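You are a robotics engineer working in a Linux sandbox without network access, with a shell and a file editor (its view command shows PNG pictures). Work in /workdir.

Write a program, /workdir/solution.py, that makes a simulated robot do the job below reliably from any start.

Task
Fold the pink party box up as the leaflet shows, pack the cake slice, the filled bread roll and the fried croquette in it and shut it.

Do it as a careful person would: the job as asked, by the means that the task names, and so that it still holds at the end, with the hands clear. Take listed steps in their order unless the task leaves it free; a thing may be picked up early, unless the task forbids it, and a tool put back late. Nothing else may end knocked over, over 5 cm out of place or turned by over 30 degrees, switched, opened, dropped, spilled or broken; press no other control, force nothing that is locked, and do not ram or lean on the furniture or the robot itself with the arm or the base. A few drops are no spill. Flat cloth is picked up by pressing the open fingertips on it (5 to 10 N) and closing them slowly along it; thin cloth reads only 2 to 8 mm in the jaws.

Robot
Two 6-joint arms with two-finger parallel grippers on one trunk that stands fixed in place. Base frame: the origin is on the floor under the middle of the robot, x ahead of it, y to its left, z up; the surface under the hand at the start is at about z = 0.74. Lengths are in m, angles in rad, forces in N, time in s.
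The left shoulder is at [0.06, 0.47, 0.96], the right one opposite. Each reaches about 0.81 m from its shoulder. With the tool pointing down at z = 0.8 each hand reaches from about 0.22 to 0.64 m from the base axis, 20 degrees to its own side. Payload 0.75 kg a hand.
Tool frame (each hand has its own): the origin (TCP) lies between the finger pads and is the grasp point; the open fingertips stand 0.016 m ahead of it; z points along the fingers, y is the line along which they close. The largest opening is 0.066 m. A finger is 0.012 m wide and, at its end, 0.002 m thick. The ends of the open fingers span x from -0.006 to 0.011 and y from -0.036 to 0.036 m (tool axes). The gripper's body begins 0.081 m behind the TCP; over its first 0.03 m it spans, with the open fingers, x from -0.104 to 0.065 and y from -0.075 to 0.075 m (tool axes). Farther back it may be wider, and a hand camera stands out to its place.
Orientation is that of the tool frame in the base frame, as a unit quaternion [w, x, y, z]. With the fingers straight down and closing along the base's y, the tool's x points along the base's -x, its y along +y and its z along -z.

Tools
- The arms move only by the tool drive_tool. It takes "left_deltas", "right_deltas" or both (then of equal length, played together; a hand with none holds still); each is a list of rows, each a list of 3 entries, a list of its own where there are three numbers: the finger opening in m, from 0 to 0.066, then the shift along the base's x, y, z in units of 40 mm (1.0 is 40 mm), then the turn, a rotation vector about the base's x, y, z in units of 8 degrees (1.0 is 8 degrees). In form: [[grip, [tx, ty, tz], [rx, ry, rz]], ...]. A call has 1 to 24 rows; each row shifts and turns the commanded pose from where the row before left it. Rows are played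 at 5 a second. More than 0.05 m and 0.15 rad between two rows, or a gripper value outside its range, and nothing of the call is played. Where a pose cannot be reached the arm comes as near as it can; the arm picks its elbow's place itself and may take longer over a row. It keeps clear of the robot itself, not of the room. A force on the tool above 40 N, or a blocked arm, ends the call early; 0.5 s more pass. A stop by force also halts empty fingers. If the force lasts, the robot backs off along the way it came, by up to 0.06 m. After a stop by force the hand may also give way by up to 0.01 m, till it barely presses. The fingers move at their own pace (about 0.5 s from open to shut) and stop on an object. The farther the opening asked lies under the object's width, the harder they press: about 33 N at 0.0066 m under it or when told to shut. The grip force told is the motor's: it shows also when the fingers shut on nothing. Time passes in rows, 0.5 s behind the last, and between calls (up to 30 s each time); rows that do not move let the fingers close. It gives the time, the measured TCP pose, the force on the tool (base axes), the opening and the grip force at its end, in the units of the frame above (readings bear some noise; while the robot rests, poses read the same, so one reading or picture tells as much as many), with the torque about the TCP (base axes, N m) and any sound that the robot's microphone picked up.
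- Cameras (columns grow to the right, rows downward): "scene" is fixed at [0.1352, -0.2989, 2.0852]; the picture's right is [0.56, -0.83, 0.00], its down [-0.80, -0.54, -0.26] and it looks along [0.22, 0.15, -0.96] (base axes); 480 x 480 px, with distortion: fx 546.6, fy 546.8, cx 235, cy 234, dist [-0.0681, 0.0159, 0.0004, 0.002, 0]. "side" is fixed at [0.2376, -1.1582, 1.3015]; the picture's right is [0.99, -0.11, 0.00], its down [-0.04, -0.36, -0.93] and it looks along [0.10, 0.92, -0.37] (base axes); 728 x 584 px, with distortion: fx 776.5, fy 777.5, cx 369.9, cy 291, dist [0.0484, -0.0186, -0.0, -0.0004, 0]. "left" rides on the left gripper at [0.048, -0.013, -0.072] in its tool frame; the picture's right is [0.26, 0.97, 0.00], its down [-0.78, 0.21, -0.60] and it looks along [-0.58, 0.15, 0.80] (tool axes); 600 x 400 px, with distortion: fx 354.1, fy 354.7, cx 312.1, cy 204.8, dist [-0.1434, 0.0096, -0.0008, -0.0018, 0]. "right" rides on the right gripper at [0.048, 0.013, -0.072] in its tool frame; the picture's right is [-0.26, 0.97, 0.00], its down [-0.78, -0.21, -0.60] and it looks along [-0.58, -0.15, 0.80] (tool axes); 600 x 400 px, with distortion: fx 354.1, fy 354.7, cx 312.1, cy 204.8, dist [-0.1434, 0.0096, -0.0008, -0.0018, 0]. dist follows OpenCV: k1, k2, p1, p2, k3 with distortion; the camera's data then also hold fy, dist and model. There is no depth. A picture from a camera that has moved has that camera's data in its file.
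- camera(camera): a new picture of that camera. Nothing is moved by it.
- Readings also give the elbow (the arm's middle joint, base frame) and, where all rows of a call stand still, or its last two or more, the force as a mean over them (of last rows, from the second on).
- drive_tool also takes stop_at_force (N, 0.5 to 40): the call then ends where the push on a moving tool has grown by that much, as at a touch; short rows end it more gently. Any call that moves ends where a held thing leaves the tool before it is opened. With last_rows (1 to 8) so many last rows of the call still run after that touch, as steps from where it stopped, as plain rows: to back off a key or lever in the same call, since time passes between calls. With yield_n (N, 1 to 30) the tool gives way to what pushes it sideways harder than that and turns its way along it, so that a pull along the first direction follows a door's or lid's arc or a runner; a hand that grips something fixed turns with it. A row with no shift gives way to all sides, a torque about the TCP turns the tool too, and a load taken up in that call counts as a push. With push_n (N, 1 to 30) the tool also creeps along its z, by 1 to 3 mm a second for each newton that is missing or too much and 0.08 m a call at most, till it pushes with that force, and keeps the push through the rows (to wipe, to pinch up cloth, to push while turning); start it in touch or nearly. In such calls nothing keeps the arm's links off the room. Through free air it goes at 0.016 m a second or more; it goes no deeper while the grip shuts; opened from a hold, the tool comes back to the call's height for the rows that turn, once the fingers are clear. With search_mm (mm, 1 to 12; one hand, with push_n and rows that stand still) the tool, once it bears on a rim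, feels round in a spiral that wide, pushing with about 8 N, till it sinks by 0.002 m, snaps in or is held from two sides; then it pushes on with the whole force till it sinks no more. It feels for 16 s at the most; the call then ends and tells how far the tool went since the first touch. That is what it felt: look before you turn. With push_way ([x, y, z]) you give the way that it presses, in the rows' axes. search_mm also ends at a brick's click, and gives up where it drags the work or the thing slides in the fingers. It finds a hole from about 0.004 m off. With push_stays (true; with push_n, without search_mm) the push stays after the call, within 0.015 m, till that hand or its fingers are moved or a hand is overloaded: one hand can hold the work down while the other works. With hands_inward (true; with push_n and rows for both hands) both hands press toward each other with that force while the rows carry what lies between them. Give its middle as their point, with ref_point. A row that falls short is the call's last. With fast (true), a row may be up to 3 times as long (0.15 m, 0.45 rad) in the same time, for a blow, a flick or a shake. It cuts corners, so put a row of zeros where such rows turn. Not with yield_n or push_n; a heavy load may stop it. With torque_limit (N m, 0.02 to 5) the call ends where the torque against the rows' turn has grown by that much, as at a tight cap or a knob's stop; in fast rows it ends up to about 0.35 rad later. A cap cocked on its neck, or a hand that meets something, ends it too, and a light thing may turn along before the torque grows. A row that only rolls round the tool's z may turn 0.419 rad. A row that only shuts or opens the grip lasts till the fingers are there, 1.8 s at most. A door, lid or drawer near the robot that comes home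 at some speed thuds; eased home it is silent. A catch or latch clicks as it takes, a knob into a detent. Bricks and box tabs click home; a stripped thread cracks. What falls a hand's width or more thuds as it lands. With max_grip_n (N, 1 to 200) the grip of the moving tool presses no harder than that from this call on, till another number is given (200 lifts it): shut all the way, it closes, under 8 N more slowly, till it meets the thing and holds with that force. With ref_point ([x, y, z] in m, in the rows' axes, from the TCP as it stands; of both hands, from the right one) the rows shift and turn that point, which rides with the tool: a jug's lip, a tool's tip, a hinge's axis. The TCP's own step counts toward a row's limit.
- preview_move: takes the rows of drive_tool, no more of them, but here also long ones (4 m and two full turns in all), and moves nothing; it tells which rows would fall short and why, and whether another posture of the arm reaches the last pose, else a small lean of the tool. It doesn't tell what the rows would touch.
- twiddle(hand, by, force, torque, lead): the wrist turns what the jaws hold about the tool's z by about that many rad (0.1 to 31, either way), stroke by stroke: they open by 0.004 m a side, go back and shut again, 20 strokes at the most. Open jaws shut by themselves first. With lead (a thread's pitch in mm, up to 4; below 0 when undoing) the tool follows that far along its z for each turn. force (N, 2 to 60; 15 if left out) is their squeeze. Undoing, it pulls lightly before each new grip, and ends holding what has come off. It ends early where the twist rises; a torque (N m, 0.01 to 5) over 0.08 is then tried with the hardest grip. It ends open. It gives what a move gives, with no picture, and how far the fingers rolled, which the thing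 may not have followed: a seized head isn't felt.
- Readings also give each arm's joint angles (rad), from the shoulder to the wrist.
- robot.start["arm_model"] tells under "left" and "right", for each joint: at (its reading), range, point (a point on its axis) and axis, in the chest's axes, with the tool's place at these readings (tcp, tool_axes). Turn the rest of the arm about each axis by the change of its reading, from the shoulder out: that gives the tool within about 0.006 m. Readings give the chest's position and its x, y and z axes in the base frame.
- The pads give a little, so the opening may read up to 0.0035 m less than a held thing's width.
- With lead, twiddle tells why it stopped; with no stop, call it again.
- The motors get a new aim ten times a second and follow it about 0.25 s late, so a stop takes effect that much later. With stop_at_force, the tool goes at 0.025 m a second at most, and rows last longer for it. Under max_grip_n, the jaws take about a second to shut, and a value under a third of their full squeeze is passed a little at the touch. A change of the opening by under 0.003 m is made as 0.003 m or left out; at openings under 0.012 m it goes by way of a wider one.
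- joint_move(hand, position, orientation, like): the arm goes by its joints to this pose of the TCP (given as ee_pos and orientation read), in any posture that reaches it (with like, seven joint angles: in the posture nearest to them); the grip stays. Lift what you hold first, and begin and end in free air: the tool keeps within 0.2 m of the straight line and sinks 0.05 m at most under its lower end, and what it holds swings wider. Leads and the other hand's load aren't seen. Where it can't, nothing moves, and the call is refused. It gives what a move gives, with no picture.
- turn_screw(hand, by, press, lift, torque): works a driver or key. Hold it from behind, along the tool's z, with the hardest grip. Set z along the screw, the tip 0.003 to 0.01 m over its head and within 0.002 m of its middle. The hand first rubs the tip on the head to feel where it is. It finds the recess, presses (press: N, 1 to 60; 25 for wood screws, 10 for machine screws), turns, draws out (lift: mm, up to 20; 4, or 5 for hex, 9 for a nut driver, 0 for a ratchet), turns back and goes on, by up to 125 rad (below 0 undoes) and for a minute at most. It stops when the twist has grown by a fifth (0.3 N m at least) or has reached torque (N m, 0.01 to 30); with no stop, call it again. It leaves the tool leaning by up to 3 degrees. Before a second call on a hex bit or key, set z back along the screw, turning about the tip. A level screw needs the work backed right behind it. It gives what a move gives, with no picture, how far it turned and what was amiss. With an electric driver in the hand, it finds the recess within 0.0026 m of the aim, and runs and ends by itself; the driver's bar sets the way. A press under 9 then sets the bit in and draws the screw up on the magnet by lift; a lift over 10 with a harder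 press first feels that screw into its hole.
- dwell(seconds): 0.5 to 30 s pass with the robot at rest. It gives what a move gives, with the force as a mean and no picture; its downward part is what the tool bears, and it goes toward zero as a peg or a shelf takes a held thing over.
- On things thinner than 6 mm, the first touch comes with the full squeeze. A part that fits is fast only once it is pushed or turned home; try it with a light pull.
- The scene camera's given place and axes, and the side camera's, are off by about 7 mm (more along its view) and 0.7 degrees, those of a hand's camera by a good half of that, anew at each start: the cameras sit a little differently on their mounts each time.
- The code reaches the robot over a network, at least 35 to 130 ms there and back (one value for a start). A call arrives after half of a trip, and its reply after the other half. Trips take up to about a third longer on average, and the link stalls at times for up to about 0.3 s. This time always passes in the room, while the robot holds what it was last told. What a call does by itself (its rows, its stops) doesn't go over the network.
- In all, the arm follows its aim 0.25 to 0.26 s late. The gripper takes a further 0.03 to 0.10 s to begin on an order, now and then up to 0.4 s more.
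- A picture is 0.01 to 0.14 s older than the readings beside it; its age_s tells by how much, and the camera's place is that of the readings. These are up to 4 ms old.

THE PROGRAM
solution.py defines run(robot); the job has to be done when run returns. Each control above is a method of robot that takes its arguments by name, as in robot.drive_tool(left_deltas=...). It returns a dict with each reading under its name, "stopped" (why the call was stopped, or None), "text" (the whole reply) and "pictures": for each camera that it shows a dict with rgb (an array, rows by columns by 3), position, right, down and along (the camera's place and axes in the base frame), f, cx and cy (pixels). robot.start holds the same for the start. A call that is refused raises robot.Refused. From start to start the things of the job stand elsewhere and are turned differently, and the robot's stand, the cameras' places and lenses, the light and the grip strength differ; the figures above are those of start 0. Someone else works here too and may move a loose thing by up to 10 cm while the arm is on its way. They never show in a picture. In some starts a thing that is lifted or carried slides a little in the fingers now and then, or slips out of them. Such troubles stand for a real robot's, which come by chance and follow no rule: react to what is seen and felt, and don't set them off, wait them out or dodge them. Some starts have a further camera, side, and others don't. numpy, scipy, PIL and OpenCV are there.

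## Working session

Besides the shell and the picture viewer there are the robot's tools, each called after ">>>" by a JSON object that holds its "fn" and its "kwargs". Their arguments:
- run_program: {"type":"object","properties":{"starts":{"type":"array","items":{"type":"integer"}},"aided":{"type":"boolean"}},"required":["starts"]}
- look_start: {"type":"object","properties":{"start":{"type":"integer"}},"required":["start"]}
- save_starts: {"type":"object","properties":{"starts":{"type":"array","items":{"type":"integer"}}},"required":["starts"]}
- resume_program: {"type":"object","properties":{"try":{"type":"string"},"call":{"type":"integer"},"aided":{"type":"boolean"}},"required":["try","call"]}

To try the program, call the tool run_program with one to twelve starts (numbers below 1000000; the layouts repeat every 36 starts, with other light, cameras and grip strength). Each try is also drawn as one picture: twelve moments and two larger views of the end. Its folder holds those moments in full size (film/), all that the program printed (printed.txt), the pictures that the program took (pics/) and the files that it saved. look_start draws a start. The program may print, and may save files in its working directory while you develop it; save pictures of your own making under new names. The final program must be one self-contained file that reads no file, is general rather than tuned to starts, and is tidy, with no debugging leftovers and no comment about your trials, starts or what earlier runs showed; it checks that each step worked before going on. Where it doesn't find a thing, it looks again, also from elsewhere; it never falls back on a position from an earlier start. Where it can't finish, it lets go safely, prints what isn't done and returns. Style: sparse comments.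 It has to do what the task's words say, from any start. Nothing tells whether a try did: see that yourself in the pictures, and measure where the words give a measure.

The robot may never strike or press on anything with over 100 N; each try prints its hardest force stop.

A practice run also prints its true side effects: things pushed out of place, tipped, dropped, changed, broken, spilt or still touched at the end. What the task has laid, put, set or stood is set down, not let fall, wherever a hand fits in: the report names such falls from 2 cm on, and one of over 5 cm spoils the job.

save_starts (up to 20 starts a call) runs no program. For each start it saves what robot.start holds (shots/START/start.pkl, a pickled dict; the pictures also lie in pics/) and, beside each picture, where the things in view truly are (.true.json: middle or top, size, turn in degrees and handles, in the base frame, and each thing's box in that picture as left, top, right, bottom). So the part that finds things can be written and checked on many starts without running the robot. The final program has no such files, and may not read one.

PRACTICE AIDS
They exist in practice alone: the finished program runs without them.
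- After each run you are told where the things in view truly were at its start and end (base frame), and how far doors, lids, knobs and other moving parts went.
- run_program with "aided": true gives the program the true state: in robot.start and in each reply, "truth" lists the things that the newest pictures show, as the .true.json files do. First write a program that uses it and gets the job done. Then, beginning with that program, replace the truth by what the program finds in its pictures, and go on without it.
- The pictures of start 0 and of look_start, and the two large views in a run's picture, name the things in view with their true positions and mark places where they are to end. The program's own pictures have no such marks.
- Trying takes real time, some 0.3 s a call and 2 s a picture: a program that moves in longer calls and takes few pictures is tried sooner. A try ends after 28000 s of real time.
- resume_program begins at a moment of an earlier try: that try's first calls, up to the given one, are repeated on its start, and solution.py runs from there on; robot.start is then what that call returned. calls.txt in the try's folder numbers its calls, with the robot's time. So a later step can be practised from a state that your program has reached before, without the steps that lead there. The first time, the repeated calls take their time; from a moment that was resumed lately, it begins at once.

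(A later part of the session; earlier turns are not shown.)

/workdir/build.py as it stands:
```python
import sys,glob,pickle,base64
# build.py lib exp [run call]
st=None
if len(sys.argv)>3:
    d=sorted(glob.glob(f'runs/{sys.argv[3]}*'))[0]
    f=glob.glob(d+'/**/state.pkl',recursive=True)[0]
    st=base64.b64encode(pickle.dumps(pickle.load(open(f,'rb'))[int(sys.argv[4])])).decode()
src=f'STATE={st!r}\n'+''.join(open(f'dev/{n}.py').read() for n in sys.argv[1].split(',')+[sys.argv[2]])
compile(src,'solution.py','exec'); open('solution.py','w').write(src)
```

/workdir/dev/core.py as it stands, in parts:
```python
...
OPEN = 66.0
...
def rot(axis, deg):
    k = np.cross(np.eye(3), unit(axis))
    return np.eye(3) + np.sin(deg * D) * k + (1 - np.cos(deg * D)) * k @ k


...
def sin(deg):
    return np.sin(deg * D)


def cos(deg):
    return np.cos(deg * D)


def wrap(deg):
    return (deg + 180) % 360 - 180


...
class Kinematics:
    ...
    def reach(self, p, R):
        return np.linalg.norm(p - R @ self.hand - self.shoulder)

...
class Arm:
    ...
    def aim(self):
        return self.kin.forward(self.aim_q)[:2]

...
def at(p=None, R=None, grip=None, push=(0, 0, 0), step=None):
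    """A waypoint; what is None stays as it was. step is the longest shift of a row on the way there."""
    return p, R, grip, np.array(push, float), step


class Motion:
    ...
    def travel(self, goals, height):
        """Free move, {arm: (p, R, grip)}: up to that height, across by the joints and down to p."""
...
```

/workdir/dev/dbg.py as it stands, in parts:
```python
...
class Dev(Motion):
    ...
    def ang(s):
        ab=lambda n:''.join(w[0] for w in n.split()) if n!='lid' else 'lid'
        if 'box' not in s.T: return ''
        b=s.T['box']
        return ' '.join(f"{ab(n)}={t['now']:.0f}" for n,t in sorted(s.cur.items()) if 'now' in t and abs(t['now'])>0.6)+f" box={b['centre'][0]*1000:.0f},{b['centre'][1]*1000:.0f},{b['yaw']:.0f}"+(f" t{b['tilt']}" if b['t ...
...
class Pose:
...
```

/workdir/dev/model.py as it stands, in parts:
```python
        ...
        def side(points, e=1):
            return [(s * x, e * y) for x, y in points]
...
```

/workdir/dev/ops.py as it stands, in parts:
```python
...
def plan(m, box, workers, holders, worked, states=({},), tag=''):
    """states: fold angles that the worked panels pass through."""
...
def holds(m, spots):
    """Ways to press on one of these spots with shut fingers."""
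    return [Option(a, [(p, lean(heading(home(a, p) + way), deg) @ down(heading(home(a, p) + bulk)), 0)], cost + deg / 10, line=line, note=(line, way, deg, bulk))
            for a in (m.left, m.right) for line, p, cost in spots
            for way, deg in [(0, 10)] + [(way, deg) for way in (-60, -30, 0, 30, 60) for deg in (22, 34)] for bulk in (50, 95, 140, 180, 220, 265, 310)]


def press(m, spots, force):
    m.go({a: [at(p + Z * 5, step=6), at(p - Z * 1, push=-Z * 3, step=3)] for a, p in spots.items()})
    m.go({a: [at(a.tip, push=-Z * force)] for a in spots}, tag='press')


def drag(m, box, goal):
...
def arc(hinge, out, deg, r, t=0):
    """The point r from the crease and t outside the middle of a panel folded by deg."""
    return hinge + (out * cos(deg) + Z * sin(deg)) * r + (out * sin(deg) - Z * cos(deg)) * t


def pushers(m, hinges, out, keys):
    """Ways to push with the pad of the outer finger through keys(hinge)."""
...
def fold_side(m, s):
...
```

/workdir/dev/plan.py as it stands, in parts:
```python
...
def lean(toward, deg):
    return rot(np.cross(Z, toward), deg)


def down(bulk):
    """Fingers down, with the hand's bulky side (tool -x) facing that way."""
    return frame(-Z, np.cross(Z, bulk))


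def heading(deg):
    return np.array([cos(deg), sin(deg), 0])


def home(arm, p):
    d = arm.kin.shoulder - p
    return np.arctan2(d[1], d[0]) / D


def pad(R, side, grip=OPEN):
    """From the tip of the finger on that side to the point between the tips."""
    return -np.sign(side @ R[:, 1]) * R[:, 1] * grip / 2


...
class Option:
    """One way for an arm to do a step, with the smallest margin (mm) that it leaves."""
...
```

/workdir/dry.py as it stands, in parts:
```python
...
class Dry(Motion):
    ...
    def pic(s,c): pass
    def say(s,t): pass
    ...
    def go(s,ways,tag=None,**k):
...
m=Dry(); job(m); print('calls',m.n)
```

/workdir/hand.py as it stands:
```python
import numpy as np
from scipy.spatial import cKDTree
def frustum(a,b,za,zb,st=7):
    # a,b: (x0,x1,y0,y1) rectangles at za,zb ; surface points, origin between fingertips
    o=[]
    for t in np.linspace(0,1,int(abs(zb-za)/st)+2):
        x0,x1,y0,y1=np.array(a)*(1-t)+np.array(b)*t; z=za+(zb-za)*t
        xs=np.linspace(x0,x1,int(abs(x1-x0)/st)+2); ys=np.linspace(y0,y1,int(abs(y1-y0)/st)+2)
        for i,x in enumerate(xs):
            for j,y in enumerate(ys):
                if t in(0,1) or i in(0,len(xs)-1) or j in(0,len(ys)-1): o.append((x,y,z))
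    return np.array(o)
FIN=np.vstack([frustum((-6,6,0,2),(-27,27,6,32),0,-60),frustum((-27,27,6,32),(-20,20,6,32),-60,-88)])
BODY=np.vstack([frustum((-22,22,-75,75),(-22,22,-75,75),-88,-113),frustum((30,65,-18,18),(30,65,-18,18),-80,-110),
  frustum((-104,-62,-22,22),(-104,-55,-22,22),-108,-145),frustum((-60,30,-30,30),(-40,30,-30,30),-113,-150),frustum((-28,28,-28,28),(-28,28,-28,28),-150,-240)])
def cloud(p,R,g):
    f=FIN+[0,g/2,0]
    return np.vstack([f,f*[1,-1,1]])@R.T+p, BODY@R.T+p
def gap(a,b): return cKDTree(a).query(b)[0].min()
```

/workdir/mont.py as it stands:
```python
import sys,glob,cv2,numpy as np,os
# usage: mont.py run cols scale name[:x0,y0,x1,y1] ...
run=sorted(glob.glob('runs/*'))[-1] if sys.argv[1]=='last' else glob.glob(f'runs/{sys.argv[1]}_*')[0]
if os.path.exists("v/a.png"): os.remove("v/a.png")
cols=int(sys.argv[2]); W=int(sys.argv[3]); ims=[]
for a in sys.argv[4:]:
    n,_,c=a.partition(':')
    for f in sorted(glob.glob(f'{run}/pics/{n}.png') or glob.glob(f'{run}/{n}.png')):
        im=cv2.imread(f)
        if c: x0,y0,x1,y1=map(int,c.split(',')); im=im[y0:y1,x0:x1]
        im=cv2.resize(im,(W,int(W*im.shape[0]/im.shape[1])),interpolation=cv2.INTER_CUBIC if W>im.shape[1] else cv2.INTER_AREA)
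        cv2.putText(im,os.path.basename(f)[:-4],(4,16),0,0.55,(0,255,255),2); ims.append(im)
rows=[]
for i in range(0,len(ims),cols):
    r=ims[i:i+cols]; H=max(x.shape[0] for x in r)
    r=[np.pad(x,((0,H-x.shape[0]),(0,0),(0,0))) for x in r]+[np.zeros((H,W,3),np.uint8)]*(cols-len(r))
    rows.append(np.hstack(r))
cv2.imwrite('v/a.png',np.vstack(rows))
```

```bash
cd /workdir && cat >> dev/ops.py <<'E'


def ear_way(box, s, e, R, peak, r=33):
    """Waypoints that roll the inner finger round an ear's crease, the outer finger staying outside the side."""
    u, v = box.x * s, box.y * e
    hinge = box(s * 85, e * 63.2, 34)
    corners = [R @ (k * (6 + d * 0.34), -np.sign(R[:, 1] @ u) * t, -d) for d in (0, 24) for k in (-1, 1) for t in (d * 0.1, 2 + d * 0.4)]
    way, p = [], None
    angles = np.linspace(peak, 0, 11)
    for a, b in zip(angles, np.r_[angles[1:], -10]):
        n = u * cos((a + b) / 2) + v * sin((a + b) / 2)
        c = min(corners, key=lambda c: c @ n) * [1, 1, 0]
        if p is None:
            p = hinge + (v * cos(a) - u * sin(a)) * r + n * 1.5 - c
        grip = max(np.interp(a, [90, 125, peak], [28, 4, 1.5]) - (p - hinge) @ u, 14)
        way.append(at(p - pad(R, u, grip), R, grip, push=-n * np.interp(a, [0, 90, 115, 140], [0, 4, 3, 0])))
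        p = hinge + rot(Z, (b - a) * s * e) @ (p + c - hinge) - c
    return [at(way[-1][0] + u * 30, R, way[-1][2])] + way[::-1]


def fold_ear(m, s, e, peak=152):
    box = m.box(); u, v = box.x * s, box.y * e
    options = []
    for arm in (m.left, m.right):
        for tilt in (-30, -20, -10, 0, 10, 20, 30):
            for bulk in (-1, 1):
                R = lean(v, tilt) @ down(v * bulk)
                way = ear_way(box, s, e, R, peak)
                options.append(Option(arm, [way[i][:3] for i in (0, 7, -1)], abs(tilt) / 10, way=way, note=(tilt, bulk)))
    w, h = plan(m, box, options, holds(m, [(0, box(-s * x, -e * y, 3), y / 10) for x in (0, 25, 50) for y in (-20, 0, 20, 40)]),
                [('side', s), ('ear', s, e)], [{('ear', s, e): a} for a in (45, 90, 135)], 'ear')
    m.travel({h.arm: (h.p + Z * 15, h.R, 0), w.arm: w.poses[0]}, 90)
    press(m, {h.arm: h.p}, 20)
    m.go({w.arm: w.way[:5]}, tag='ear45'); m.pic('side'); m.say('')
    m.go({w.arm: w.way[5:8]}, tag='ear90'); m.pic('side'); m.say('')
    m.go({w.arm: w.way[8:]}, hold=15, tag='squeeze'); m.pic('side'); m.say('')
    m.go({w.arm: [at(p, R, g) for p, R, g, *_ in w.way[-2:-7:-1]] + [at(w.way[-6][0] + Z * 50)]}, tag='back')
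    m.angles['ear', s, e] = 85


def settle(m, goal):
    for _ in range(3):
        box = m.box()
        if np.linalg.norm(box.c - goal.c) < 8 and abs(wrap(box.yaw - goal.yaw)) < 3:
            break
        drag(m, box, goal); m.pic('side')
E
cat > dev/t.py <<'E'
def job(m):
    m.angles={('side',1):75,('side',-1):75}
    for s,e in (1,1),(-1,1),(1,-1),(-1,-1): fold_ear(m,s,e)
E
python3 dry.py plan,ops t 410 100 14; python3 dry.py plan,ops t 390 100 14
cat > dev/e8.py <<'E'
def job(m):
    m.pic('side')
    settle(m, Pose(410,100,14))
    fold_side(m,1); m.pic('side')
    fold_side(m,-1); m.pic('side')
    fold_ear(m,1,1); m.pic('side'); m.say('end')
E
python3 build.py core,model,dbg,plan,ops e8
```

```text
plan ear left (0, -1) m=39(limit) right (0, 0, 22, 310) m=19(limit) apart=29
1 None 34 rows l.lim=10 l.reach=604 l.far=530
4 ear45 5 rows l.far=530 l.fin=3('ear', 1, 1)
6 squeeze 4 rows l.fin=3('side', 1)
7 back 7 rows l.fin=1('ear', 1, 1)
plan ear left (0, -1) m=22(platform) right (0, 30, 34, 310) m=19(things) apart=23
8 None 13 rows HH=1
9 None 4 rows r.body=14('ear', -1, -1)
10 press 4 rows r.body=14('ear', -1, -1)
11 ear45 5 rows l.fin=3('ear', -1, 1)
13 squeeze 4 rows HH=20 l.fin=3('side', -1)
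14 back 7 rows HH=20 l.fin=3('side', -1)
plan ear left (-30, -1) m=-12(reach) right (0, 30, 34, 310) m=10(things) apart=15
15 None 35 rows HH=1 r.body=10('ear', -1, -1) l.lim=-6 l.reach=615 l.far=581
16 None 4 rows r.lim=9 r.body=6('ear', -1, -1) r.fin=4('ear', -1, -1)
17 press 4 rows r.lim=9 r.body=6('ear', -1, -1) r.fin=4('ear', -1, -1)
18 ear45 5 rows HH=14 l.lim=-5 l.reach=604 l.far=581 l.fin=1('ear', 1, -1)
19 ear90 3 rows HH=12 l.far=531 l.body=14('ear', 1, 1)
20 squeeze 4 rows HH=20 l.body=8('ear', 1, 1) l.fin=1('side', 1)
21 back 7 rows HH=13 l.far=529 l.body=8('ear', 1, 1) l.fin=1('side', 1)
plan ear right (10, -1) m=26(limit) left (0, -60, 22, 310) m=19(things) apart=22
22 None 22 rows HH=5 r.body=14('ear', -1, -1)
23 None 4 rows l.body=14('side', 1)
24 press 4 rows l.body=14('side', 1)
25 ear45 5 rows r.fin=6('ear', -1, -1)
27 squeeze 4 rows r.fin=2('side', -1)
28 back 7 rows r.fin=2('ear', -1, -1)
calls 28
plan ear left (0, -1) m=43(limit) right (0, 30, 34, 310) m=20(limit) apart=22
1 None 32 rows l.lim=10 l.reach=604
4 ear45 5 rows l.fin=3('ear', 1, 1)
6 squeeze 4 rows l.fin=3('side', 1)
7 back 7 rows l.fin=3('side', 1)
plan ear left (-30, 1) m=6(platform) right (0, 30, 34, 50) m=18(limit) apart=19
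8 None 47 rows l.plat=6 l.lim=4
11 ear45 5 rows l.plat=6 l.lim=4 l.body=13('side', -1) l.fin=1('ear', -1, 1)
12 ear90 3 rows l.lim=9 l.body=13('side', -1)
13 squeeze 4 rows HH=20 l.lim=10 l.body=13('side', -1) l.fin=1('side', -1)
14 back 7 rows l.lim=9 l.body=13('side', -1) l.fin=1('side', -1)
plan ear left (-30, -1) m=4(reach) right (0, 30, 34, 310) m=10(limit) apart=14
15 None 47 rows HH=0 r.lim=9 r.body=13('ear', -1, -1) l.lim=5 l.reach=591 l.far=561
16 None 4 rows r.lim=7 r.body=9('ear', -1, -1) r.fin=6('ear', -1, -1)
17 press 4 rows r.lim=7 r.body=9('ear', -1, -1) r.fin=6('ear', -1, -1)
18 ear45 5 rows HH=13 l.lim=5 l.reach=588 l.far=561 l.fin=1('ear', 1, -1)
19 ear90 3 rows HH=10 l.body=14('ear', 1, 1)
20 squeeze 4 rows HH=19 l.body=8('ear', 1, 1) l.fin=1('side', 1)
21 back 7 rows HH=11 l.body=8('ear', 1, 1) l.fin=1('side', 1)
plan ear right (10, -1) m=29(limit) left (0, -60, 22, 310) m=19(things) apart=22
22 None 23 rows HH=5 r.lim=9
23 None 4 rows l.body=14('side', 1)
24 press 4 rows l.body=14('side', 1)
25 ear45 5 rows r.fin=6('ear', -1, -1)
27 squeeze 4 rows r.fin=2('side', -1)
28 back 7 rows r.fin=2('ear', -1, -1)
calls 28
```

>>> {"fn": "run_program", "kwargs": {"starts": [0], "aided": true}}

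```text
start 0: the program ran to its end; ended at 92 s after 48 calls; force stops 0; side effects: cajita is still touched; picture: runs/025_start0/film.png
truly, at the start (base frame, m): pink party box middle [0.442, 0.023, 0.741], turned 6.0 degrees; cake slice middle [0.299, -0.232, 0.754], turned -64.0 degrees; pink party box inside top [0.442, 0.025, 0.743], turned 6.0 degrees; filled bread roll middle [0.508, -0.228, 0.754], turned -114.0 degrees; fried croquette middle [0.609, -0.286, 0.75], turned 136.0 degrees; pink party box left side middle [0.332, 0.012, 0.741], turned to -0.0 degrees (shut 90.0, open 0.0); pink party box inner wall middle [0.459, -0.136, 0.741], turned to -0.0 degrees (shut 90.0, open 0.0); pink party box left front ear middle [0.342, -0.08, 0.741], turned to -0.0 degrees (shut 90.0, open 0.0); pink party box left back ear middle [0.322, 0.104, 0.741], turned to 0.0 degrees (shut 90.0, open 0.0); pink party box wall top middle [0.455, -0.104, 0.741], turned to -0.0 degrees (shut 90.0, open 0.0); pink party box front wall middle [0.452, -0.072, 0.741], turned to -0.0 degrees (shut 90.0, open 0.0); pink party box back wall middle [0.432, 0.119, 0.741], turned to -0.0 degrees (shut 90.0, open 0.0); pink party box left lid wing middle [0.324, 0.201, 0.741], turned to 0.0 degrees (shut 90.0, open 0.0); pink party box lid middle [0.422, 0.209, 0.741], turned to -0.0 degrees (shut 90.0, open 0.0); pink party box right side middle [0.552, 0.035, 0.741], turned to -0.0 degrees (shut 90.0, open 0.0); pink party box right front ear middle [0.562, -0.057, 0.741], turned to -0.0 degrees (shut 90.0, open 0.0)
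truly, at the end (base frame, m): pink party box middle [0.419, 0.1, 0.741], turned 16.0 degrees; cake slice middle [0.299, -0.232, 0.754], turned -64.0 degrees; pink party box inside top [0.419, 0.102, 0.743], turned 16.0 degrees; filled bread roll middle [0.508, -0.228, 0.754], turned -114.0 degrees; fried croquette middle [0.609, -0.286, 0.75], turned 136.0 degrees; pink party box left side middle [0.313, 0.069, 0.742], turned to 0.2 degrees (shut 90.0, open 0.0); pink party box front wall middle [0.446, 0.008, 0.742], turned to 0.1 degrees (shut 90.0, open 0.0); pink party box right back ear middle [0.499, 0.22, 0.742], turned to 0.1 degrees (shut 90.0, open 0.0); pink party box left front ear middle [0.339, -0.02, 0.742], turned to 0.0 degrees (shut 90.0, open 0.0); pink party box wall top middle [0.455, -0.023, 0.742], turned to 0.1 degrees (shut 90.0, open 0.0); pink party box back wall middle [0.392, 0.192, 0.741], turned to 0.0 degrees (shut 90.0, open 0.0); pink party box right side middle [0.525, 0.131, 0.742], turned to 0.0 degrees (shut 90.0, open 0.0); pink party box left back ear middle [0.287, 0.158, 0.742], turned to 0.0 degrees (shut 90.0, open 0.0); pink party box right lid wing middle [0.461, 0.309, 0.742], turned to 0.0 degrees (shut 90.0, open 0.0); pink party box inner wall middle [0.464, -0.054, 0.742], turned to -0.0 degrees (shut 90.0, open 0.0); pink party box right front ear middle [0.551, 0.042, 0.742], turned to 0.0 degrees (shut 90.0, open 0.0)
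truly, parts that move: pink party box left side turns from 90 (shut) to 0 (open) degrees: -0 at the start, -0 to 0.3 on the way, 0.2 at the end; pink party box inner wall turns from 90 (shut) to 0 (open) degrees: -0 at the start, -0 to -0 on the way, -0 at the end; pink party box left front ear turns from 90 (shut) to 0 (open) degrees: -0 at the start, -0 to -0 on the way, 0 at the end; pink party box left back ear turns from 90 (shut) to 0 (open) degrees: 0 at the start, 0 to 0 on the way, 0 at the end; pink party box wall top turns from 90 (shut) to 0 (open) degrees: -0 at the start, -0 to 0.1 on the way, 0.1 at the end; pink party box front wall turns from 90 (shut) to 0 (open) degrees: -0 at the start, -0 to 0.1 on the way, 0.1 at the end; pink party box back wall turns from 90 (shut) to 0 (open) degrees: -0 at the start, -0 to -0 on the way, 0 at the end; pink party box left lid wing turns from 90 (shut) to 0 (open) degrees: 0 at the start, 0 to 0 on the way, 0 at the end
#4 press l: e=[0 0 0] F=[-1  4 13] g=0 r: e=[0 0 0] F=[-10  -8  14] g=0 |  box=442,23,6
#5 drag l: e=[ 2 -6  1] F=[ 2 -1  5] g=0 r: e=[0 1 0] F=[ 1  2 10] g=0 |  box=416,91,11
#6 up l: e=[ 1 -7  2] F=[ 4 -2 -4] g=0 r: e=[ 5 -2  1] F=[ 0  4 -4] g=0 |  box=416,91,11
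#10 press l: e=[0 0 0] F=[-1  4 18] g=0 r: e=[0 0 0] F=[-3 -2 12] g=0 |  box=416,91,11
#11 drag l: e=[ 1 -1  1] F=[-2  0  2] g=0 r: e=[0 1 0] F=[ 3  5 11] g=0 |  box=411,98,12
#12 up l: e=[ 2 -3  0] F=[ 3 -3 -4] g=0 r: e=[ 0 -1 -2] F=[ 1  0 -4] g=0 |  box=411,98,12
plan side left (0, 30, 12, -1) m=22(limit) right (0, 0, 22, 140) m=20(limit) apart=21
#16 press r: e=[0 0 0] F=[-2 -2 29] g=0 |  box=411,98,12
#17 table l: e=[ 1  1 -1] F=[-9  7  6] g=66 |  box=412,98,12
#18 edge l: e=[2 1 0] F=[ 2  8 12] g=66 |  box=412,98,12
#19 lift l: e=[-16 -13  -9] F=[10 -3 -4] g=66 |  box=411,98,12
#20 drop l: e=[ 3 -1  2] F=[-8  4  2] g=66 |  box=411,98,12
#22 top l: e=[-9 -6 -6] F=[0 1 2] g=36 |  box=412,98,12
#23 back l: e=[2 0 0] F=[-1  0 -4] g=36 |  box=412,98,12
plan side right (0, 20, 12, -1) m=21(limit) left (0, -30, 34, 265) m=13(wrist) apart=19
#28 press l: e=[0 0 0] F=[-4  1 22] g=0 |  box=411,94,13
#29 table r: e=[ 0 -1  2] F=[ 0 -2 14] g=66 |  box=411,94,13
#30 edge r: e=[13 -7  1] F=[-8 -1  1] g=66 |  box=421,96,16
#31 lift r: e=[ 25 -13  -2] F=[-5 -9  2] g=66 |  box=422,96,16
#32 drop r: e=[ 0 -2  1] F=[1 1 2] g=66 |  box=422,96,16
#34 top r: e=[14 -9 -5] F=[ -7 -12   2] g=36 |  box=422,96,16
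#35 back r: e=[1 2 3] F=[ 4  9 -4] g=36 |  box=422,96,16
plan ear left (0, -1) m=37(limit) right (0, 30, 34, 310) m=21(limit) apart=39
#40 press r: e=[ 0  0 -1] F=[-3 -6 24] g=0 |  box=419,100,16
#41 ear45 l: e=[-4 -7  0] F=[-7  4  1] g=45 |  box=419,100,16
#42  |  box=419,100,16
#43 ear90 l: e=[ -3 -10   3] F=[-6  4  1] g=57 |  box=419,100,16
#44  |  box=419,100,16
#45 squeeze l: e=[ 2 -1  1] F=[-7  5  2] g=16 |  box=419,100,16
#46  |  box=419,100,16
#47 back l: e=[ 1  3 -1] F=[-1  0 -4] g=58 |  box=419,100,16
#48 end |  box=419,100,16
```

```bash
cd /workdir && cat > dev/e10.py <<'E'
def side_plan(m, s):
    box = m.box(); out = box.x * s
    lines = (-45, 0, 45)
    return plan(m, box, pushers(m, [(y, box(s * 81.5, y, 1.5), abs(y) / 20) for y in lines], out, lambda c: [(arc(c, out, 0, 68), OPEN), (arc(c, out, 135, 47), 36)]),
                holds(m, [(y, box(-s * 50, y + d, 3), abs(d) / 5) for y in lines for d in (-20, 0, 20) if abs(y + d) < 50]), [('side', s), ('ear', s, 1), ('ear', s, -1)], [{('side', s): 135}], 'side')
def job(m):
    for s in (1,-1):
        w,h=side_plan(m,s)
        m.travel({h.arm: (h.p + Z * 15, h.R, 0), w.arm: (w.p + Z * 15, w.R, OPEN)}, 85)
        press(m, {h.arm: h.p}, 22); m.pic('side')
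        arm,R=w.arm,w.R
        for force,dn in ((8,2),(12,2),(16,2),(8,5),(12,5),(12,0)):
            box=m.box(); out=box.x*s
            hinge=box(s*81.5,0,1.5)+pad(R,out)+Z*6*abs(R[2,0]); L=58.2
            edge = arc(hinge, out, 0, L, 1.5)
            m.go({arm:[at(edge+out*10+Z*12,step=8)]})
            m.go({arm:[at(edge+out*10+Z*3,step=5),at(edge+out*10,push=-Z*dn,step=3),at(edge,push=-Z*dn-out*3,step=4),at(push=-Z*dn-out*force)]},tag=f'edge {force} {dn}')
            way=[at(push=-Z*dn*k-out*(force+1-k)) for k in (.5,0)]+[at(arc(hinge,out,a,L,1.5),push=-out*(force+1+a/10)) for a in (2,5,9,14)]
            m.go({arm:way},tag='   lift')
            m.go({arm:[at(arc(hinge,out,12,L+12,1.5),step=8)]})
        m.go({a:[at(a.tip+Z*40)] for a in (m.left,m.right)})
E
python3 build.py core,model,dbg,plan,ops e10 025 13
```

```text
(no output)
```

>>> {"fn": "resume_program", "kwargs": {"try": "025_start0", "call": 13, "aided": true}}

```text
start 0: the program ran to its end; ended at 109 s after 58 calls; force stops 0; side effects: none; picture: runs/026_start0/film.png
truly, at the start (base frame, m): pink party box middle [0.442, 0.023, 0.741], turned 6.0 degrees; cake slice middle [0.299, -0.232, 0.754], turned -64.0 degrees; pink party box inside top [0.442, 0.025, 0.743], turned 6.0 degrees; filled bread roll middle [0.508, -0.228, 0.754], turned -114.0 degrees; fried croquette middle [0.609, -0.286, 0.75], turned 136.0 degrees; pink party box left side middle [0.332, 0.012, 0.741], turned to -0.0 degrees (shut 90.0, open 0.0); pink party box inner wall middle [0.459, -0.136, 0.741], turned to -0.0 degrees (shut 90.0, open 0.0); pink party box left front ear middle [0.342, -0.08, 0.741], turned to -0.0 degrees (shut 90.0, open 0.0); pink party box left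 back ear middle [0.322, 0.104, 0.741], turned to 0.0 degrees (shut 90.0, open 0.0); pink party box wall top middle [0.455, -0.104, 0.741], turned to -0.0 degrees (shut 90.0, open 0.0); pink party box front wall middle [0.452, -0.072, 0.741], turned to -0.0 degrees (shut 90.0, open 0.0); pink party box back wall middle [0.432, 0.119, 0.741], turned to -0.0 degrees (shut 90.0, open 0.0); pink party box left lid wing middle [0.324, 0.201, 0.741], turned to 0.0 degrees (shut 90.0, open 0.0); pink party box lid middle [0.422, 0.209, 0.741], turned to -0.0 degrees (shut 90.0, open 0.0); pink party box right side middle [0.552, 0.035, 0.741], turned to -0.0 degrees (shut 90.0, open 0.0); pink party box right front ear middle [0.562, -0.057, 0.741], turned to -0.0 degrees (shut 90.0, open 0.0)
truly, at the end (base frame, m): pink party box middle [0.422, 0.098, 0.742], turned 16.0 degrees; cake slice middle [0.299, -0.232, 0.754], turned -64.0 degrees; pink party box inside top [0.421, 0.1, 0.743], turned 16.0 degrees; filled bread roll middle [0.508, -0.228, 0.754], turned -114.0 degrees; fried croquette middle [0.609, -0.286, 0.75], turned 136.0 degrees; pink party box left side middle [0.315, 0.067, 0.742], turned to 0.2 degrees (shut 90.0, open 0.0); pink party box right side middle [0.528, 0.129, 0.742], turned to 0.0 degrees (shut 90.0, open 0.0); pink party box left front ear middle [0.341, -0.022, 0.742], turned to 0.0 degrees (shut 90.0, open 0.0); pink party box right back ear middle [0.502, 0.218, 0.742], turned to 0.1 degrees (shut 90.0, open 0.0); pink party box back wall middle [0.395, 0.19, 0.742], turned to 0.0 degrees (shut 90.0, open 0.0); pink party box right front ear middle [0.554, 0.04, 0.742], turned to 0.1 degrees (shut 90.0, open 0.0); pink party box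 left back ear middle [0.29, 0.156, 0.742], turned to 0.0 degrees (shut 90.0, open 0.0); pink party box front wall middle [0.448, 0.006, 0.742], turned to 0.1 degrees (shut 90.0, open 0.0); pink party box wall top middle [0.457, -0.025, 0.742], turned to 0.1 degrees (shut 90.0, open 0.0); pink party box inner wall middle [0.466, -0.056, 0.742], turned to -0.0 degrees (shut 90.0, open 0.0); pink party box right lid wing middle [0.464, 0.307, 0.742], turned to 0.0 degrees (shut 90.0, open 0.0)
truly, parts that move: pink party box left side turns from 90 (shut) to 0 (open) degrees: -0 at the start, -0 to 11.1 on the way, 0.2 at the end; pink party box inner wall turns from 90 (shut) to 0 (open) degrees: -0 at the start, -0 to -0 on the way, -0 at the end; pink party box left front ear turns from 90 (shut) to 0 (open) degrees: -0 at the start, -0 to -0 on the way, 0 at the end; pink party box left back ear turns from 90 (shut) to 0 (open) degrees: 0 at the start, 0 to 0 on the way, 0 at the end; pink party box wall top turns from 90 (shut) to 0 (open) degrees: -0 at the start, -0 to 0.1 on the way, 0.1 at the end; pink party box front wall turns from 90 (shut) to 0 (open) degrees: -0 at the start, -0 to 0.1 on the way, 0.1 at the end; pink party box back wall turns from 90 (shut) to 0 (open) degrees: -0 at the start, -0 to -0 on the way, 0 at the end; pink party box left lid wing turns from 90 (shut) to 0 (open) degrees: 0 at the start, 0 to 0 on the way, 0 at the end
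plan side left (0, 30, 12, -1) m=22(limit) right (0, 0, 22, 140) m=20(limit) apart=21
#16 press r: e=[0 0 0] F=[-5 -6 28] g=0 |  box=411,98,12
#19 edge 8 2 l: e=[-1 -5 -1] F=[8 0 3] g=66 |  box=411,98,12
#20    lift l: e=[-24 -24  -5] F=[ 9 -5 -5] g=66 |  box=411,98,12
#23 edge 12 2 l: e=[-1 -6 -1] F=[14  1  4] g=66 |  box=411,98,12
#24    lift l: e=[-33 -32  -6] F=[10 -5 -4] g=66 |  box=411,98,12
#27 edge 16 2 l: e=[-1 -3 -1] F=[9 6 7] g=66 |  box=411,98,12
#28    lift l: e=[-2 -4 -3] F=[18  1 -5] g=66 | rs=12 box=411,98,12
#31 edge 8 5 l: e=[ 4  2 -1] F=[4 5 8] g=66 |  box=411,98,12
#32    lift l: e=[-24 -24  -5] F=[ 8 -4 -5] g=66 |  box=411,98,12
#35 edge 12 5 l: e=[ 3  1 -1] F=[ 8  5 11] g=66 |  box=411,98,12
#36    lift l: e=[-34 -31  -6] F=[ 9 -5 -4] g=66 |  box=411,98,12
#39 edge 12 0 l: e=[-2 -6  0] F=[7 3 1] g=66 |  box=411,98,12
#40    lift l: e=[-35 -32  -6] F=[ 8 -5 -5] g=66 |  box=411,98,12
plan side right (0, 20, 12, -1) m=20(platform) left (0, -60, 34, 140) m=27(table) apart=28
#45 press l: e=[ 0  0 -1] F=[-6  2 24] g=0 |  box=410,93,12
#48 edge 8 2 r: e=[ 4 -2  3] F=[-8 -4 -1] g=66 |  box=411,93,12
#49    lift r: e=[ 3 -2 -3] F=[-8  0 -6] g=66 | ls=9 box=411,93,12
#52 edge 12 2 r: e=[3 0 3] F=[-10   0  -2] g=66 |  box=412,93,12
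#53    lift r: e=[ 4 -2 -2] F=[-12  -1  -5] g=66 | ls=10 box=413,93,13
#56 edge 16 2 r: e=[10 -4  3] F=[-12  -5  -2] g=66 | ls=1 box=419,95,14
#57    lift r: e=[13 -5  0] F=[-11   1  -5] g=66 | ls=11 box=422,96,15
#60 edge 8 5 r: e=[ 3 -2  3] F=[-12 -12   3] g=66 |  box=422,96,15
#61    lift r: e=[ 3 -2 -3] F=[-9 -1 -6] g=66 | ls=9 box=422,96,15
#64 edge 12 5 r: e=[ 5 -2  3] F=[-12  -4   0] g=66 |  box=423,96,16
#65    lift r: e=[ 5 -2 -1] F=[-12  -1  -5] g=66 | ls=10 box=424,96,16
#68 edge 12 0 r: e=[3 0 4] F=[-11  -1  -4] g=66 |  box=424,96,16
#69    lift r: e=[ 3 -1 -1] F=[-11  -1  -5] g=66 | ls=10 box=424,96,16
```

```bash
cd /workdir && cat > dev/e11.py <<'E'
def job(m):
    arm=m.left; R=arm.aim()[1]; s=1
    m.pic('side')
    for force,dn in ((12,2),):
        box=m.box(); out=box.x*s
        hinge=box(s*81.5,0,1.5)+pad(R,out)+Z*6*abs(R[2,0]); L=58.2
        edge = arc(hinge, out, 0, L, 1.5)
        m.go({arm:[at(edge+out*10+Z*3,step=5),at(edge+out*10,push=-Z*dn,step=3),at(edge,push=-Z*dn-out*3,step=4),at(push=-Z*dn-out*force)]},tag=f'edge {force} {dn}')
        m.pic('left')
        way=[at(push=-Z*dn*k-out*(force+1-k)) for k in (.5,0)]+[at(arc(hinge,out,a,L,1.5),push=-out*(force+1+a/10)) for a in (2,5,9,14)]
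        for w in way:
            m.go({arm:[w]}); m.pic('left'); print(np.round(box.R.T@(arm.tip-edge),1),arm.force,m.ang())
E
python3 build.py core,model,dbg,plan,ops e11 026 22
```

```text
(no output)
```

>>> {"fn": "resume_program", "kwargs": {"try": "026_start0", "call": 22, "aided": true}}

```text
start 0: the program ran to its end; ended at 40 s after 15 calls; force stops 0; side effects: cajita is still touched; picture: runs/027_start0/film.png
truly, at the start (base frame, m): pink party box middle [0.442, 0.023, 0.741], turned 6.0 degrees; cake slice middle [0.299, -0.232, 0.754], turned -64.0 degrees; pink party box inside top [0.442, 0.025, 0.743], turned 6.0 degrees; filled bread roll middle [0.508, -0.228, 0.754], turned -114.0 degrees; fried croquette middle [0.609, -0.286, 0.75], turned 136.0 degrees; pink party box left side middle [0.332, 0.012, 0.741], turned to -0.0 degrees (shut 90.0, open 0.0); pink party box inner wall middle [0.459, -0.136, 0.741], turned to -0.0 degrees (shut 90.0, open 0.0); pink party box left front ear middle [0.342, -0.08, 0.741], turned to -0.0 degrees (shut 90.0, open 0.0); pink party box left back ear middle [0.322, 0.104, 0.741], turned to 0.0 degrees (shut 90.0, open 0.0); pink party box wall top middle [0.455, -0.104, 0.741], turned to -0.0 degrees (shut 90.0, open 0.0); pink party box front wall middle [0.452, -0.072, 0.741], turned to -0.0 degrees (shut 90.0, open 0.0); pink party box back wall middle [0.432, 0.119, 0.741], turned to -0.0 degrees (shut 90.0, open 0.0); pink party box left lid wing middle [0.324, 0.201, 0.741], turned to 0.0 degrees (shut 90.0, open 0.0); pink party box lid middle [0.422, 0.209, 0.741], turned to -0.0 degrees (shut 90.0, open 0.0); pink party box right side middle [0.552, 0.035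, 0.741], turned to -0.0 degrees (shut 90.0, open 0.0); pink party box right front ear middle [0.562, -0.057, 0.741], turned to -0.0 degrees (shut 90.0, open 0.0)
truly, at the end (base frame, m): pink party box middle [0.411, 0.098, 0.741], turned 12.0 degrees; cake slice middle [0.299, -0.232, 0.754], turned -64.0 degrees; pink party box inside top [0.411, 0.1, 0.743], turned 12.0 degrees; filled bread roll middle [0.508, -0.228, 0.754], turned -114.0 degrees; fried croquette middle [0.609, -0.286, 0.75], turned 136.0 degrees; pink party box right side middle [0.519, 0.121, 0.741], turned to -0.0 degrees (shut 90.0, open 0.0); pink party box left side middle [0.303, 0.075, 0.742], turned to 0.0 degrees (shut 90.0, open 0.0); pink party box right front ear middle [0.539, 0.031, 0.742], turned to 0.1 degrees (shut 90.0, open 0.0); pink party box front wall middle [0.431, 0.004, 0.742], turned to 0.0 degrees (shut 90.0, open 0.0); pink party box left front ear middle [0.323, -0.016, 0.742], turned to 0.0 degrees (shut 90.0, open 0.0); pink party box back wall middle [0.391, 0.192, 0.742], turned to 0.0 degrees (shut 90.0, open 0.0); pink party box left back ear middle [0.284, 0.165, 0.742], turned to 0.0 degrees (shut 90.0, open 0.0); pink party box right back ear middle [0.5, 0.212, 0.742], turned to 0.1 degrees (shut 90.0, open 0.0); pink party box wall top middle [0.438, -0.027, 0.742], turned to 0.1 degrees (shut 90.0, open 0.0); pink party box inner wall middle [0.445, -0.058, 0.742], turned to -0.0 degrees (shut 90.0, open 0.0); pink party box lid middle [0.372, 0.28, 0.742], turned to -0.0 degrees (shut 90.0, open 0.0)
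truly, parts that move: pink party box left side turns from 90 (shut) to 0 (open) degrees: -0 at the start, -0 to -0 on the way, 0 at the end; pink party box inner wall turns from 90 (shut) to 0 (open) degrees: -0 at the start, -0 to -0 on the way, -0 at the end; pink party box left front ear turns from 90 (shut) to 0 (open) degrees: -0 at the start, -0 to -0 on the way, 0 at the end; pink party box left back ear turns from 90 (shut) to 0 (open) degrees: 0 at the start, 0 to 0 on the way, 0 at the end; pink party box wall top turns from 90 (shut) to 0 (open) degrees: -0 at the start, -0 to 0.1 on the way, 0.1 at the end; pink party box front wall turns from 90 (shut) to 0 (open) degrees: -0 at the start, -0 to -0 on the way, 0 at the end; pink party box back wall turns from 90 (shut) to 0 (open) degrees: -0 at the start, -0 to -0 on the way, 0 at the end; pink party box left lid wing turns from 90 (shut) to 0 (open) degrees: 0 at the start, 0 to 0 on the way, 0 at the end
#24 edge 12 2 l: e=[-1 -6 -1] F=[13  1  4] g=66 |  box=411,98,12
[-2.4 -5.6 -0.8] [14.  -0.2 -0.9]  box=411,98,12
[-10.6 -10.    1.9] [ 9.6 -2.1 -3. ]  box=411,98,12
[-31.5 -21.3   3. ] [ 5.2 -2.9 -1.2]  box=411,98,12
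[-33.1 -22.1   2.6] [ 9.  -4.8 -3.5]  box=411,98,12
[-37.9 -23.    2.9] [ 8.8 -4.5 -5.5]  box=411,98,12
[-40.4 -23.6   7.6] [ 8.9 -4.1 -4.4]  box=411,98,12
```

```bash
cd /workdir && python3 mont.py last 3 500 '0[2-9]*_left'; ls runs/027*/pics
```

```text
031_side.json
031_side.png
034_left.json
034_left.png
036_left.json
036_left.png
038_left.json
038_left.png
040_left.json
040_left.png
042_left.json
042_left.png
044_left.json
044_left.png
047_left.json
047_left.png
```

View /workdir/v/a.png

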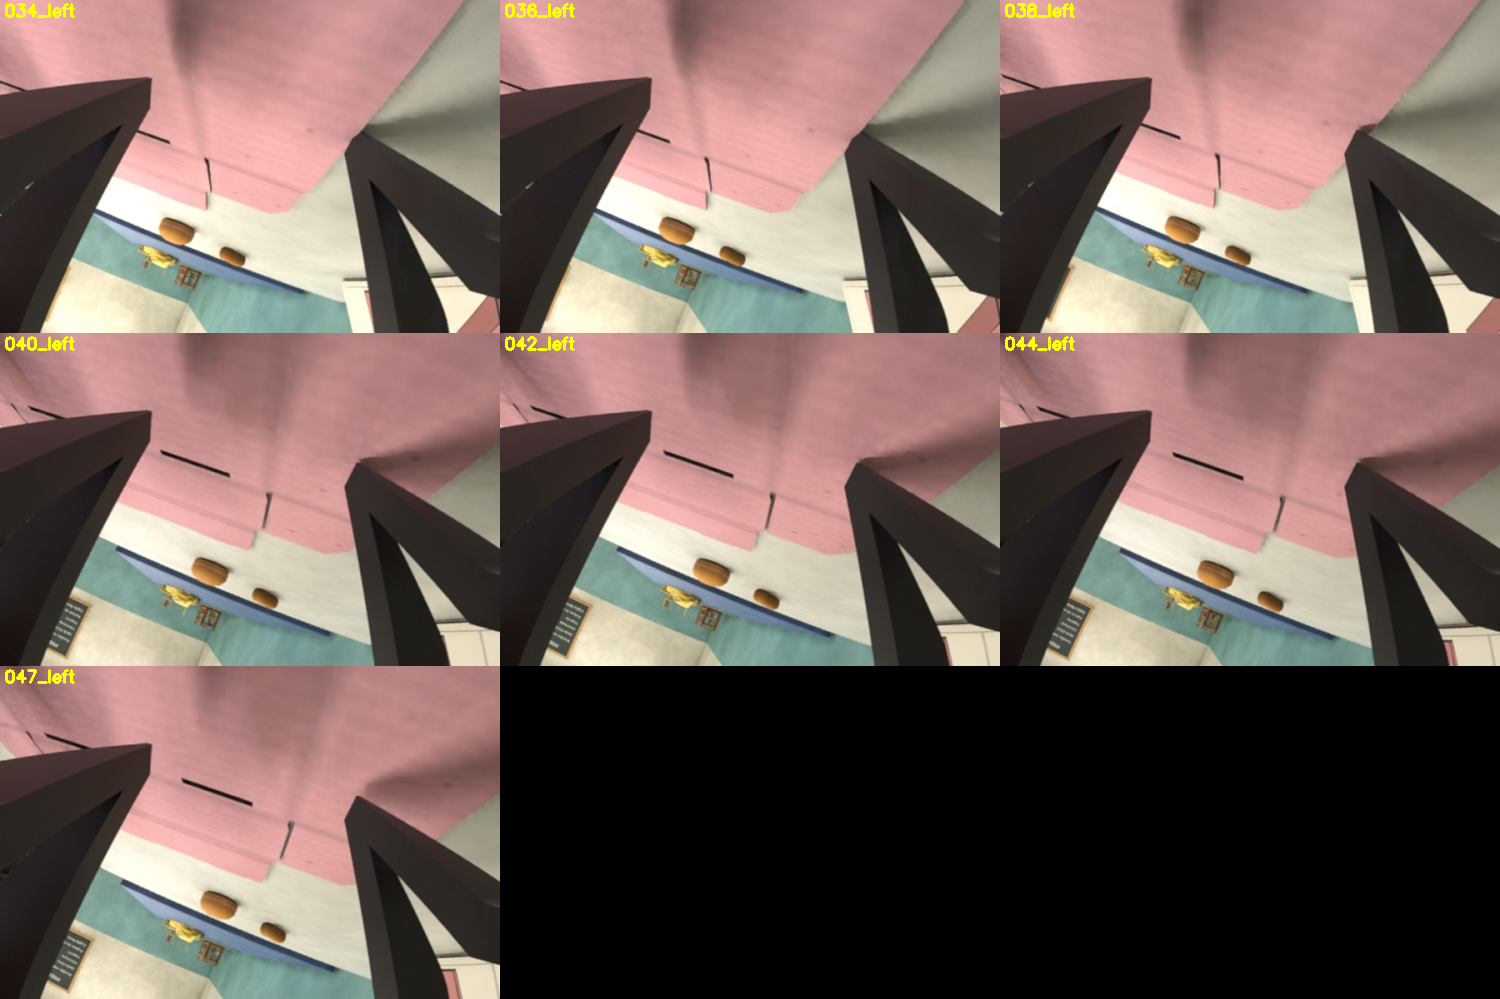

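```bash
cd /workdir && cat > dev/e10.py <<'E'
def job(m):
    drag(m,m.box(),Pose(360,150,12)); m.pic('side')
    box=m.box(); s=1; arm=m.left
    hp=box(-30,-85,3); hR=lean(heading(home(m.right,hp)),30)@down(heading(home(m.right,hp)+140))
    m.travel({m.right:(hp+Z*15,hR,0)},85)
    press(m, {m.right: hp}, 24); m.pic('side')
    first=True
    for tilt,tin,force in ((30,12,12),(30,12,8),(20,12,12),(20,12,8),(10,12,12),(10,12,8),(0,12,12),(0,12,8),(30,22,12),(30,22,8),(20,22,8),(30,8,12)):
        box=m.box(); out=box.x*s; along=np.cross(Z,out); dn=2
        R=lean(along,tilt)@lean(out,tin)@down(-along)
        hinge=box(s*81.5,0,1.5)+pad(R,out)+Z*6*abs(R[2,0]); L=58.2
        edge = arc(hinge, out, 0, L, 1.5)
        if first: m.travel({arm:(edge+out*10+Z*12,R,OPEN)},85); first=False
        else: m.go({arm:[at(edge+out*10+Z*12,R,step=8)]})
        m.go({arm:[at(edge+out*10+Z*3,step=5),at(edge+out*10,push=-Z*dn,step=3),at(edge,push=-Z*dn-out*3,step=4),at(push=-Z*dn-out*force)]})
        p0=box.R.T@(arm.tip-edge)
        way=[at(push=-Z*dn*k-out*(force+1-k)) for k in (.5,0)]+[at(arc(hinge,out,a,L,1.5),push=-out*(force+1+a/10)) for a in (2,5,9,14)]
        m.go({arm:way}); print(tilt,tin,force,f'{arm.kin.reach(edge,R):.0f}',p0,box.R.T@(arm.tip-edge),m.ang())
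        m.go({arm:[at(arc(hinge,out,12,L+12,1.5),step=8)]})
E
python3 build.py core,model,dbg,plan,ops e10 025 13
```

```text
(no output)
```

>>> {"fn": "resume_program", "kwargs": {"try": "025_start0", "call": 13, "aided": true}}

```text
start 0: the program ran to its end; ended at 107 s after 58 calls; force stops 0; side effects: cajita front is still touched; picture: runs/028_start0/film.png
truly, at the start (base frame, m): pink party box middle [0.442, 0.023, 0.741], turned 6.0 degrees; cake slice middle [0.299, -0.232, 0.754], turned -64.0 degrees; pink party box inside top [0.442, 0.025, 0.743], turned 6.0 degrees; filled bread roll middle [0.508, -0.228, 0.754], turned -114.0 degrees; fried croquette middle [0.609, -0.286, 0.75], turned 136.0 degrees; pink party box left side middle [0.332, 0.012, 0.741], turned to -0.0 degrees (shut 90.0, open 0.0); pink party box inner wall middle [0.459, -0.136, 0.741], turned to -0.0 degrees (shut 90.0, open 0.0); pink party box left front ear middle [0.342, -0.08, 0.741], turned to -0.0 degrees (shut 90.0, open 0.0); pink party box left back ear middle [0.322, 0.104, 0.741], turned to 0.0 degrees (shut 90.0, open 0.0); pink party box wall top middle [0.455, -0.104, 0.741], turned to -0.0 degrees (shut 90.0, open 0.0); pink party box front wall middle [0.452, -0.072, 0.741], turned to -0.0 degrees (shut 90.0, open 0.0); pink party box back wall middle [0.432, 0.119, 0.741], turned to -0.0 degrees (shut 90.0, open 0.0); pink party box left lid wing middle [0.324, 0.201, 0.741], turned to 0.0 degrees (shut 90.0, open 0.0); pink party box lid middle [0.422, 0.209, 0.741], turned to -0.0 degrees (shut 90.0, open 0.0); pink party box right side middle [0.552, 0.035, 0.741], turned to -0.0 degrees (shut 90.0, open 0.0); pink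 party box right front ear middle [0.562, -0.057, 0.741], turned to -0.0 degrees (shut 90.0, open 0.0)
truly, at the end (base frame, m): pink party box middle [0.36, 0.148, 0.742], turned 17.0 degrees; cake slice middle [0.299, -0.232, 0.754], turned -64.0 degrees; pink party box inside top [0.36, 0.15, 0.743], turned 17.0 degrees; filled bread roll middle [0.508, -0.228, 0.754], turned -114.0 degrees; fried croquette middle [0.609, -0.286, 0.75], turned 136.0 degrees; pink party box right side middle [0.466, 0.181, 0.742], turned to -0.0 degrees (shut 90.0, open 0.0); pink party box front wall middle [0.389, 0.057, 0.741], turned to 0.2 degrees (shut 90.0, open 0.0); pink party box wall top middle [0.398, 0.026, 0.741], turned to 0.2 degrees (shut 90.0, open 0.0); pink party box left front ear middle [0.282, 0.027, 0.742], turned to 1.3 degrees (shut 90.0, open 0.0); pink party box inner wall middle [0.408, -0.005, 0.742], turned to -0.0 degrees (shut 90.0, open 0.0); pink party box right back ear middle [0.438, 0.27, 0.742], turned to 0.0 degrees (shut 90.0, open 0.0); pink party box right front ear middle [0.493, 0.093, 0.742], turned to 0.8 degrees (shut 90.0, open 0.0); pink party box left side middle [0.255, 0.115, 0.742], turned to 0.0 degrees (shut 90.0, open 0.0); pink party box back wall middle [0.332, 0.24, 0.742], turned to -0.6 degrees (shut 90.0, open 0.0); pink party box right lid wing middle [0.398, 0.358, 0.742], turned to 0.0 degrees (shut 90.0, open 0.0); pink party box left back ear middle [0.227, 0.204, 0.742], turned to 0.0 degrees (shut 90.0, open 0.0)
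truly, parts that move: pink party box left side turns from 90 (shut) to 0 (open) degrees: -0 at the start, -0 to -0 on the way, 0 at the end; pink party box inner wall turns from 90 (shut) to 0 (open) degrees: -0 at the start, -0 to -0 on the way, -0 at the end; pink party box left front ear turns from 90 (shut) to 0 (open) degrees: -0 at the start, -0 to 1.4 on the way, 1.3 at the end; pink party box left back ear turns from 90 (shut) to 0 (open) degrees: 0 at the start, 0 to 0 on the way, 0 at the end; pink party box wall top turns from 90 (shut) to 0 (open) degrees: -0 at the start, -0 to 0.2 on the way, 0.2 at the end; pink party box front wall turns from 90 (shut) to 0 (open) degrees: -0 at the start, -0 to 0.9 on the way, 0.2 at the end; pink party box back wall turns from 90 (shut) to 0 (open) degrees: -0 at the start, -0.9 to -0 on the way, -0.6 at the end; pink party box left lid wing turns from 90 (shut) to 0 (open) degrees: 0 at the start, 0 to 0 on the way, 0 at the end
#16 press l: e=[0 0 0] F=[-1  0 14] g=0 r: e=[0 0 0] F=[ -7 -10  13] g=0 |  box=412,98,13
#17 drag l: e=[ 3 -3  1] F=[ 2 -2  0] g=0 r: e=[2 2 0] F=[-5 -8 11] g=0 |  box=369,143,12
#18 up l: e=[ 2 -3  0] F=[ 1 -2 -4] g=0 r: e=[3 3 1] F=[ 3  6 -4] g=0 |  box=370,143,12
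#22 press r: e=[1 0 0] F=[-3 -1 27] g=0 |  box=371,145,13
30 12 12 473 [-0.4 -1.7 -0.9] [-4.2 -1.6 10.2] rs=11 box=370,146,13
30 12 8 472 [ 1.9 -1.  -0.7] [-4.2 -1.8 10.5] bw=-1 lfe=1 rs=11 box=370,146,13
20 12 12 491 [-1.3 -1.8 -0.8] [-3.3 -0.9 10.8] lfe=1 rs=11 box=369,146,14
20 12 8 488 [ 0.7 -0.3 -0.8] [-2.8  0.2 10.5] bw=-1 fw=1 lfe=1 rs=10 box=368,146,14 t1
10 12 12 512 [-1.2 -1.9 -0.6] [-3.3 -0.7 11.1] lfe=1 rfe=1 rs=12 box=367,147,14
10 12 8 508 [ 0.7 -0.6 -0.8] [-2.8 -0.9 10.4] lfe=1 rfe=1 rs=11 box=366,147,15
0 12 12 535 [-0.2 -1.9 -0.8] [-3.   0.8 10.8] bw=-1 lfe=1 rfe=1 rs=11 box=364,147,16
0 12 8 531 [-0.2 -0.2 -0.6] [-2.   1.1 10.5] bw=-1 lfe=1 rfe=1 rs=11 box=363,148,16
30 22 12 487 [-2.3 -0.3 -0.2] [-4.6 -0.2 11.2] lfe=1 rfe=1 rs=12 box=363,148,16
30 22 8 486 [-1.5  0.5 -0.4] [-3.5  0.4 10.8] bw=-1 lfe=1 rfe=1 rs=11 box=362,148,16
20 22 8 506 [-1.7 -2.5 -0.5] [-3.5 -1.2 11.6] lfe=1 rfe=1 rs=11 box=362,148,17
30 8 12 439 [-0.4 -0.7 -0.5] [-4.3 -0.1 10.6] lfe=1 rfe=1 rs=11 box=361,148,17
```

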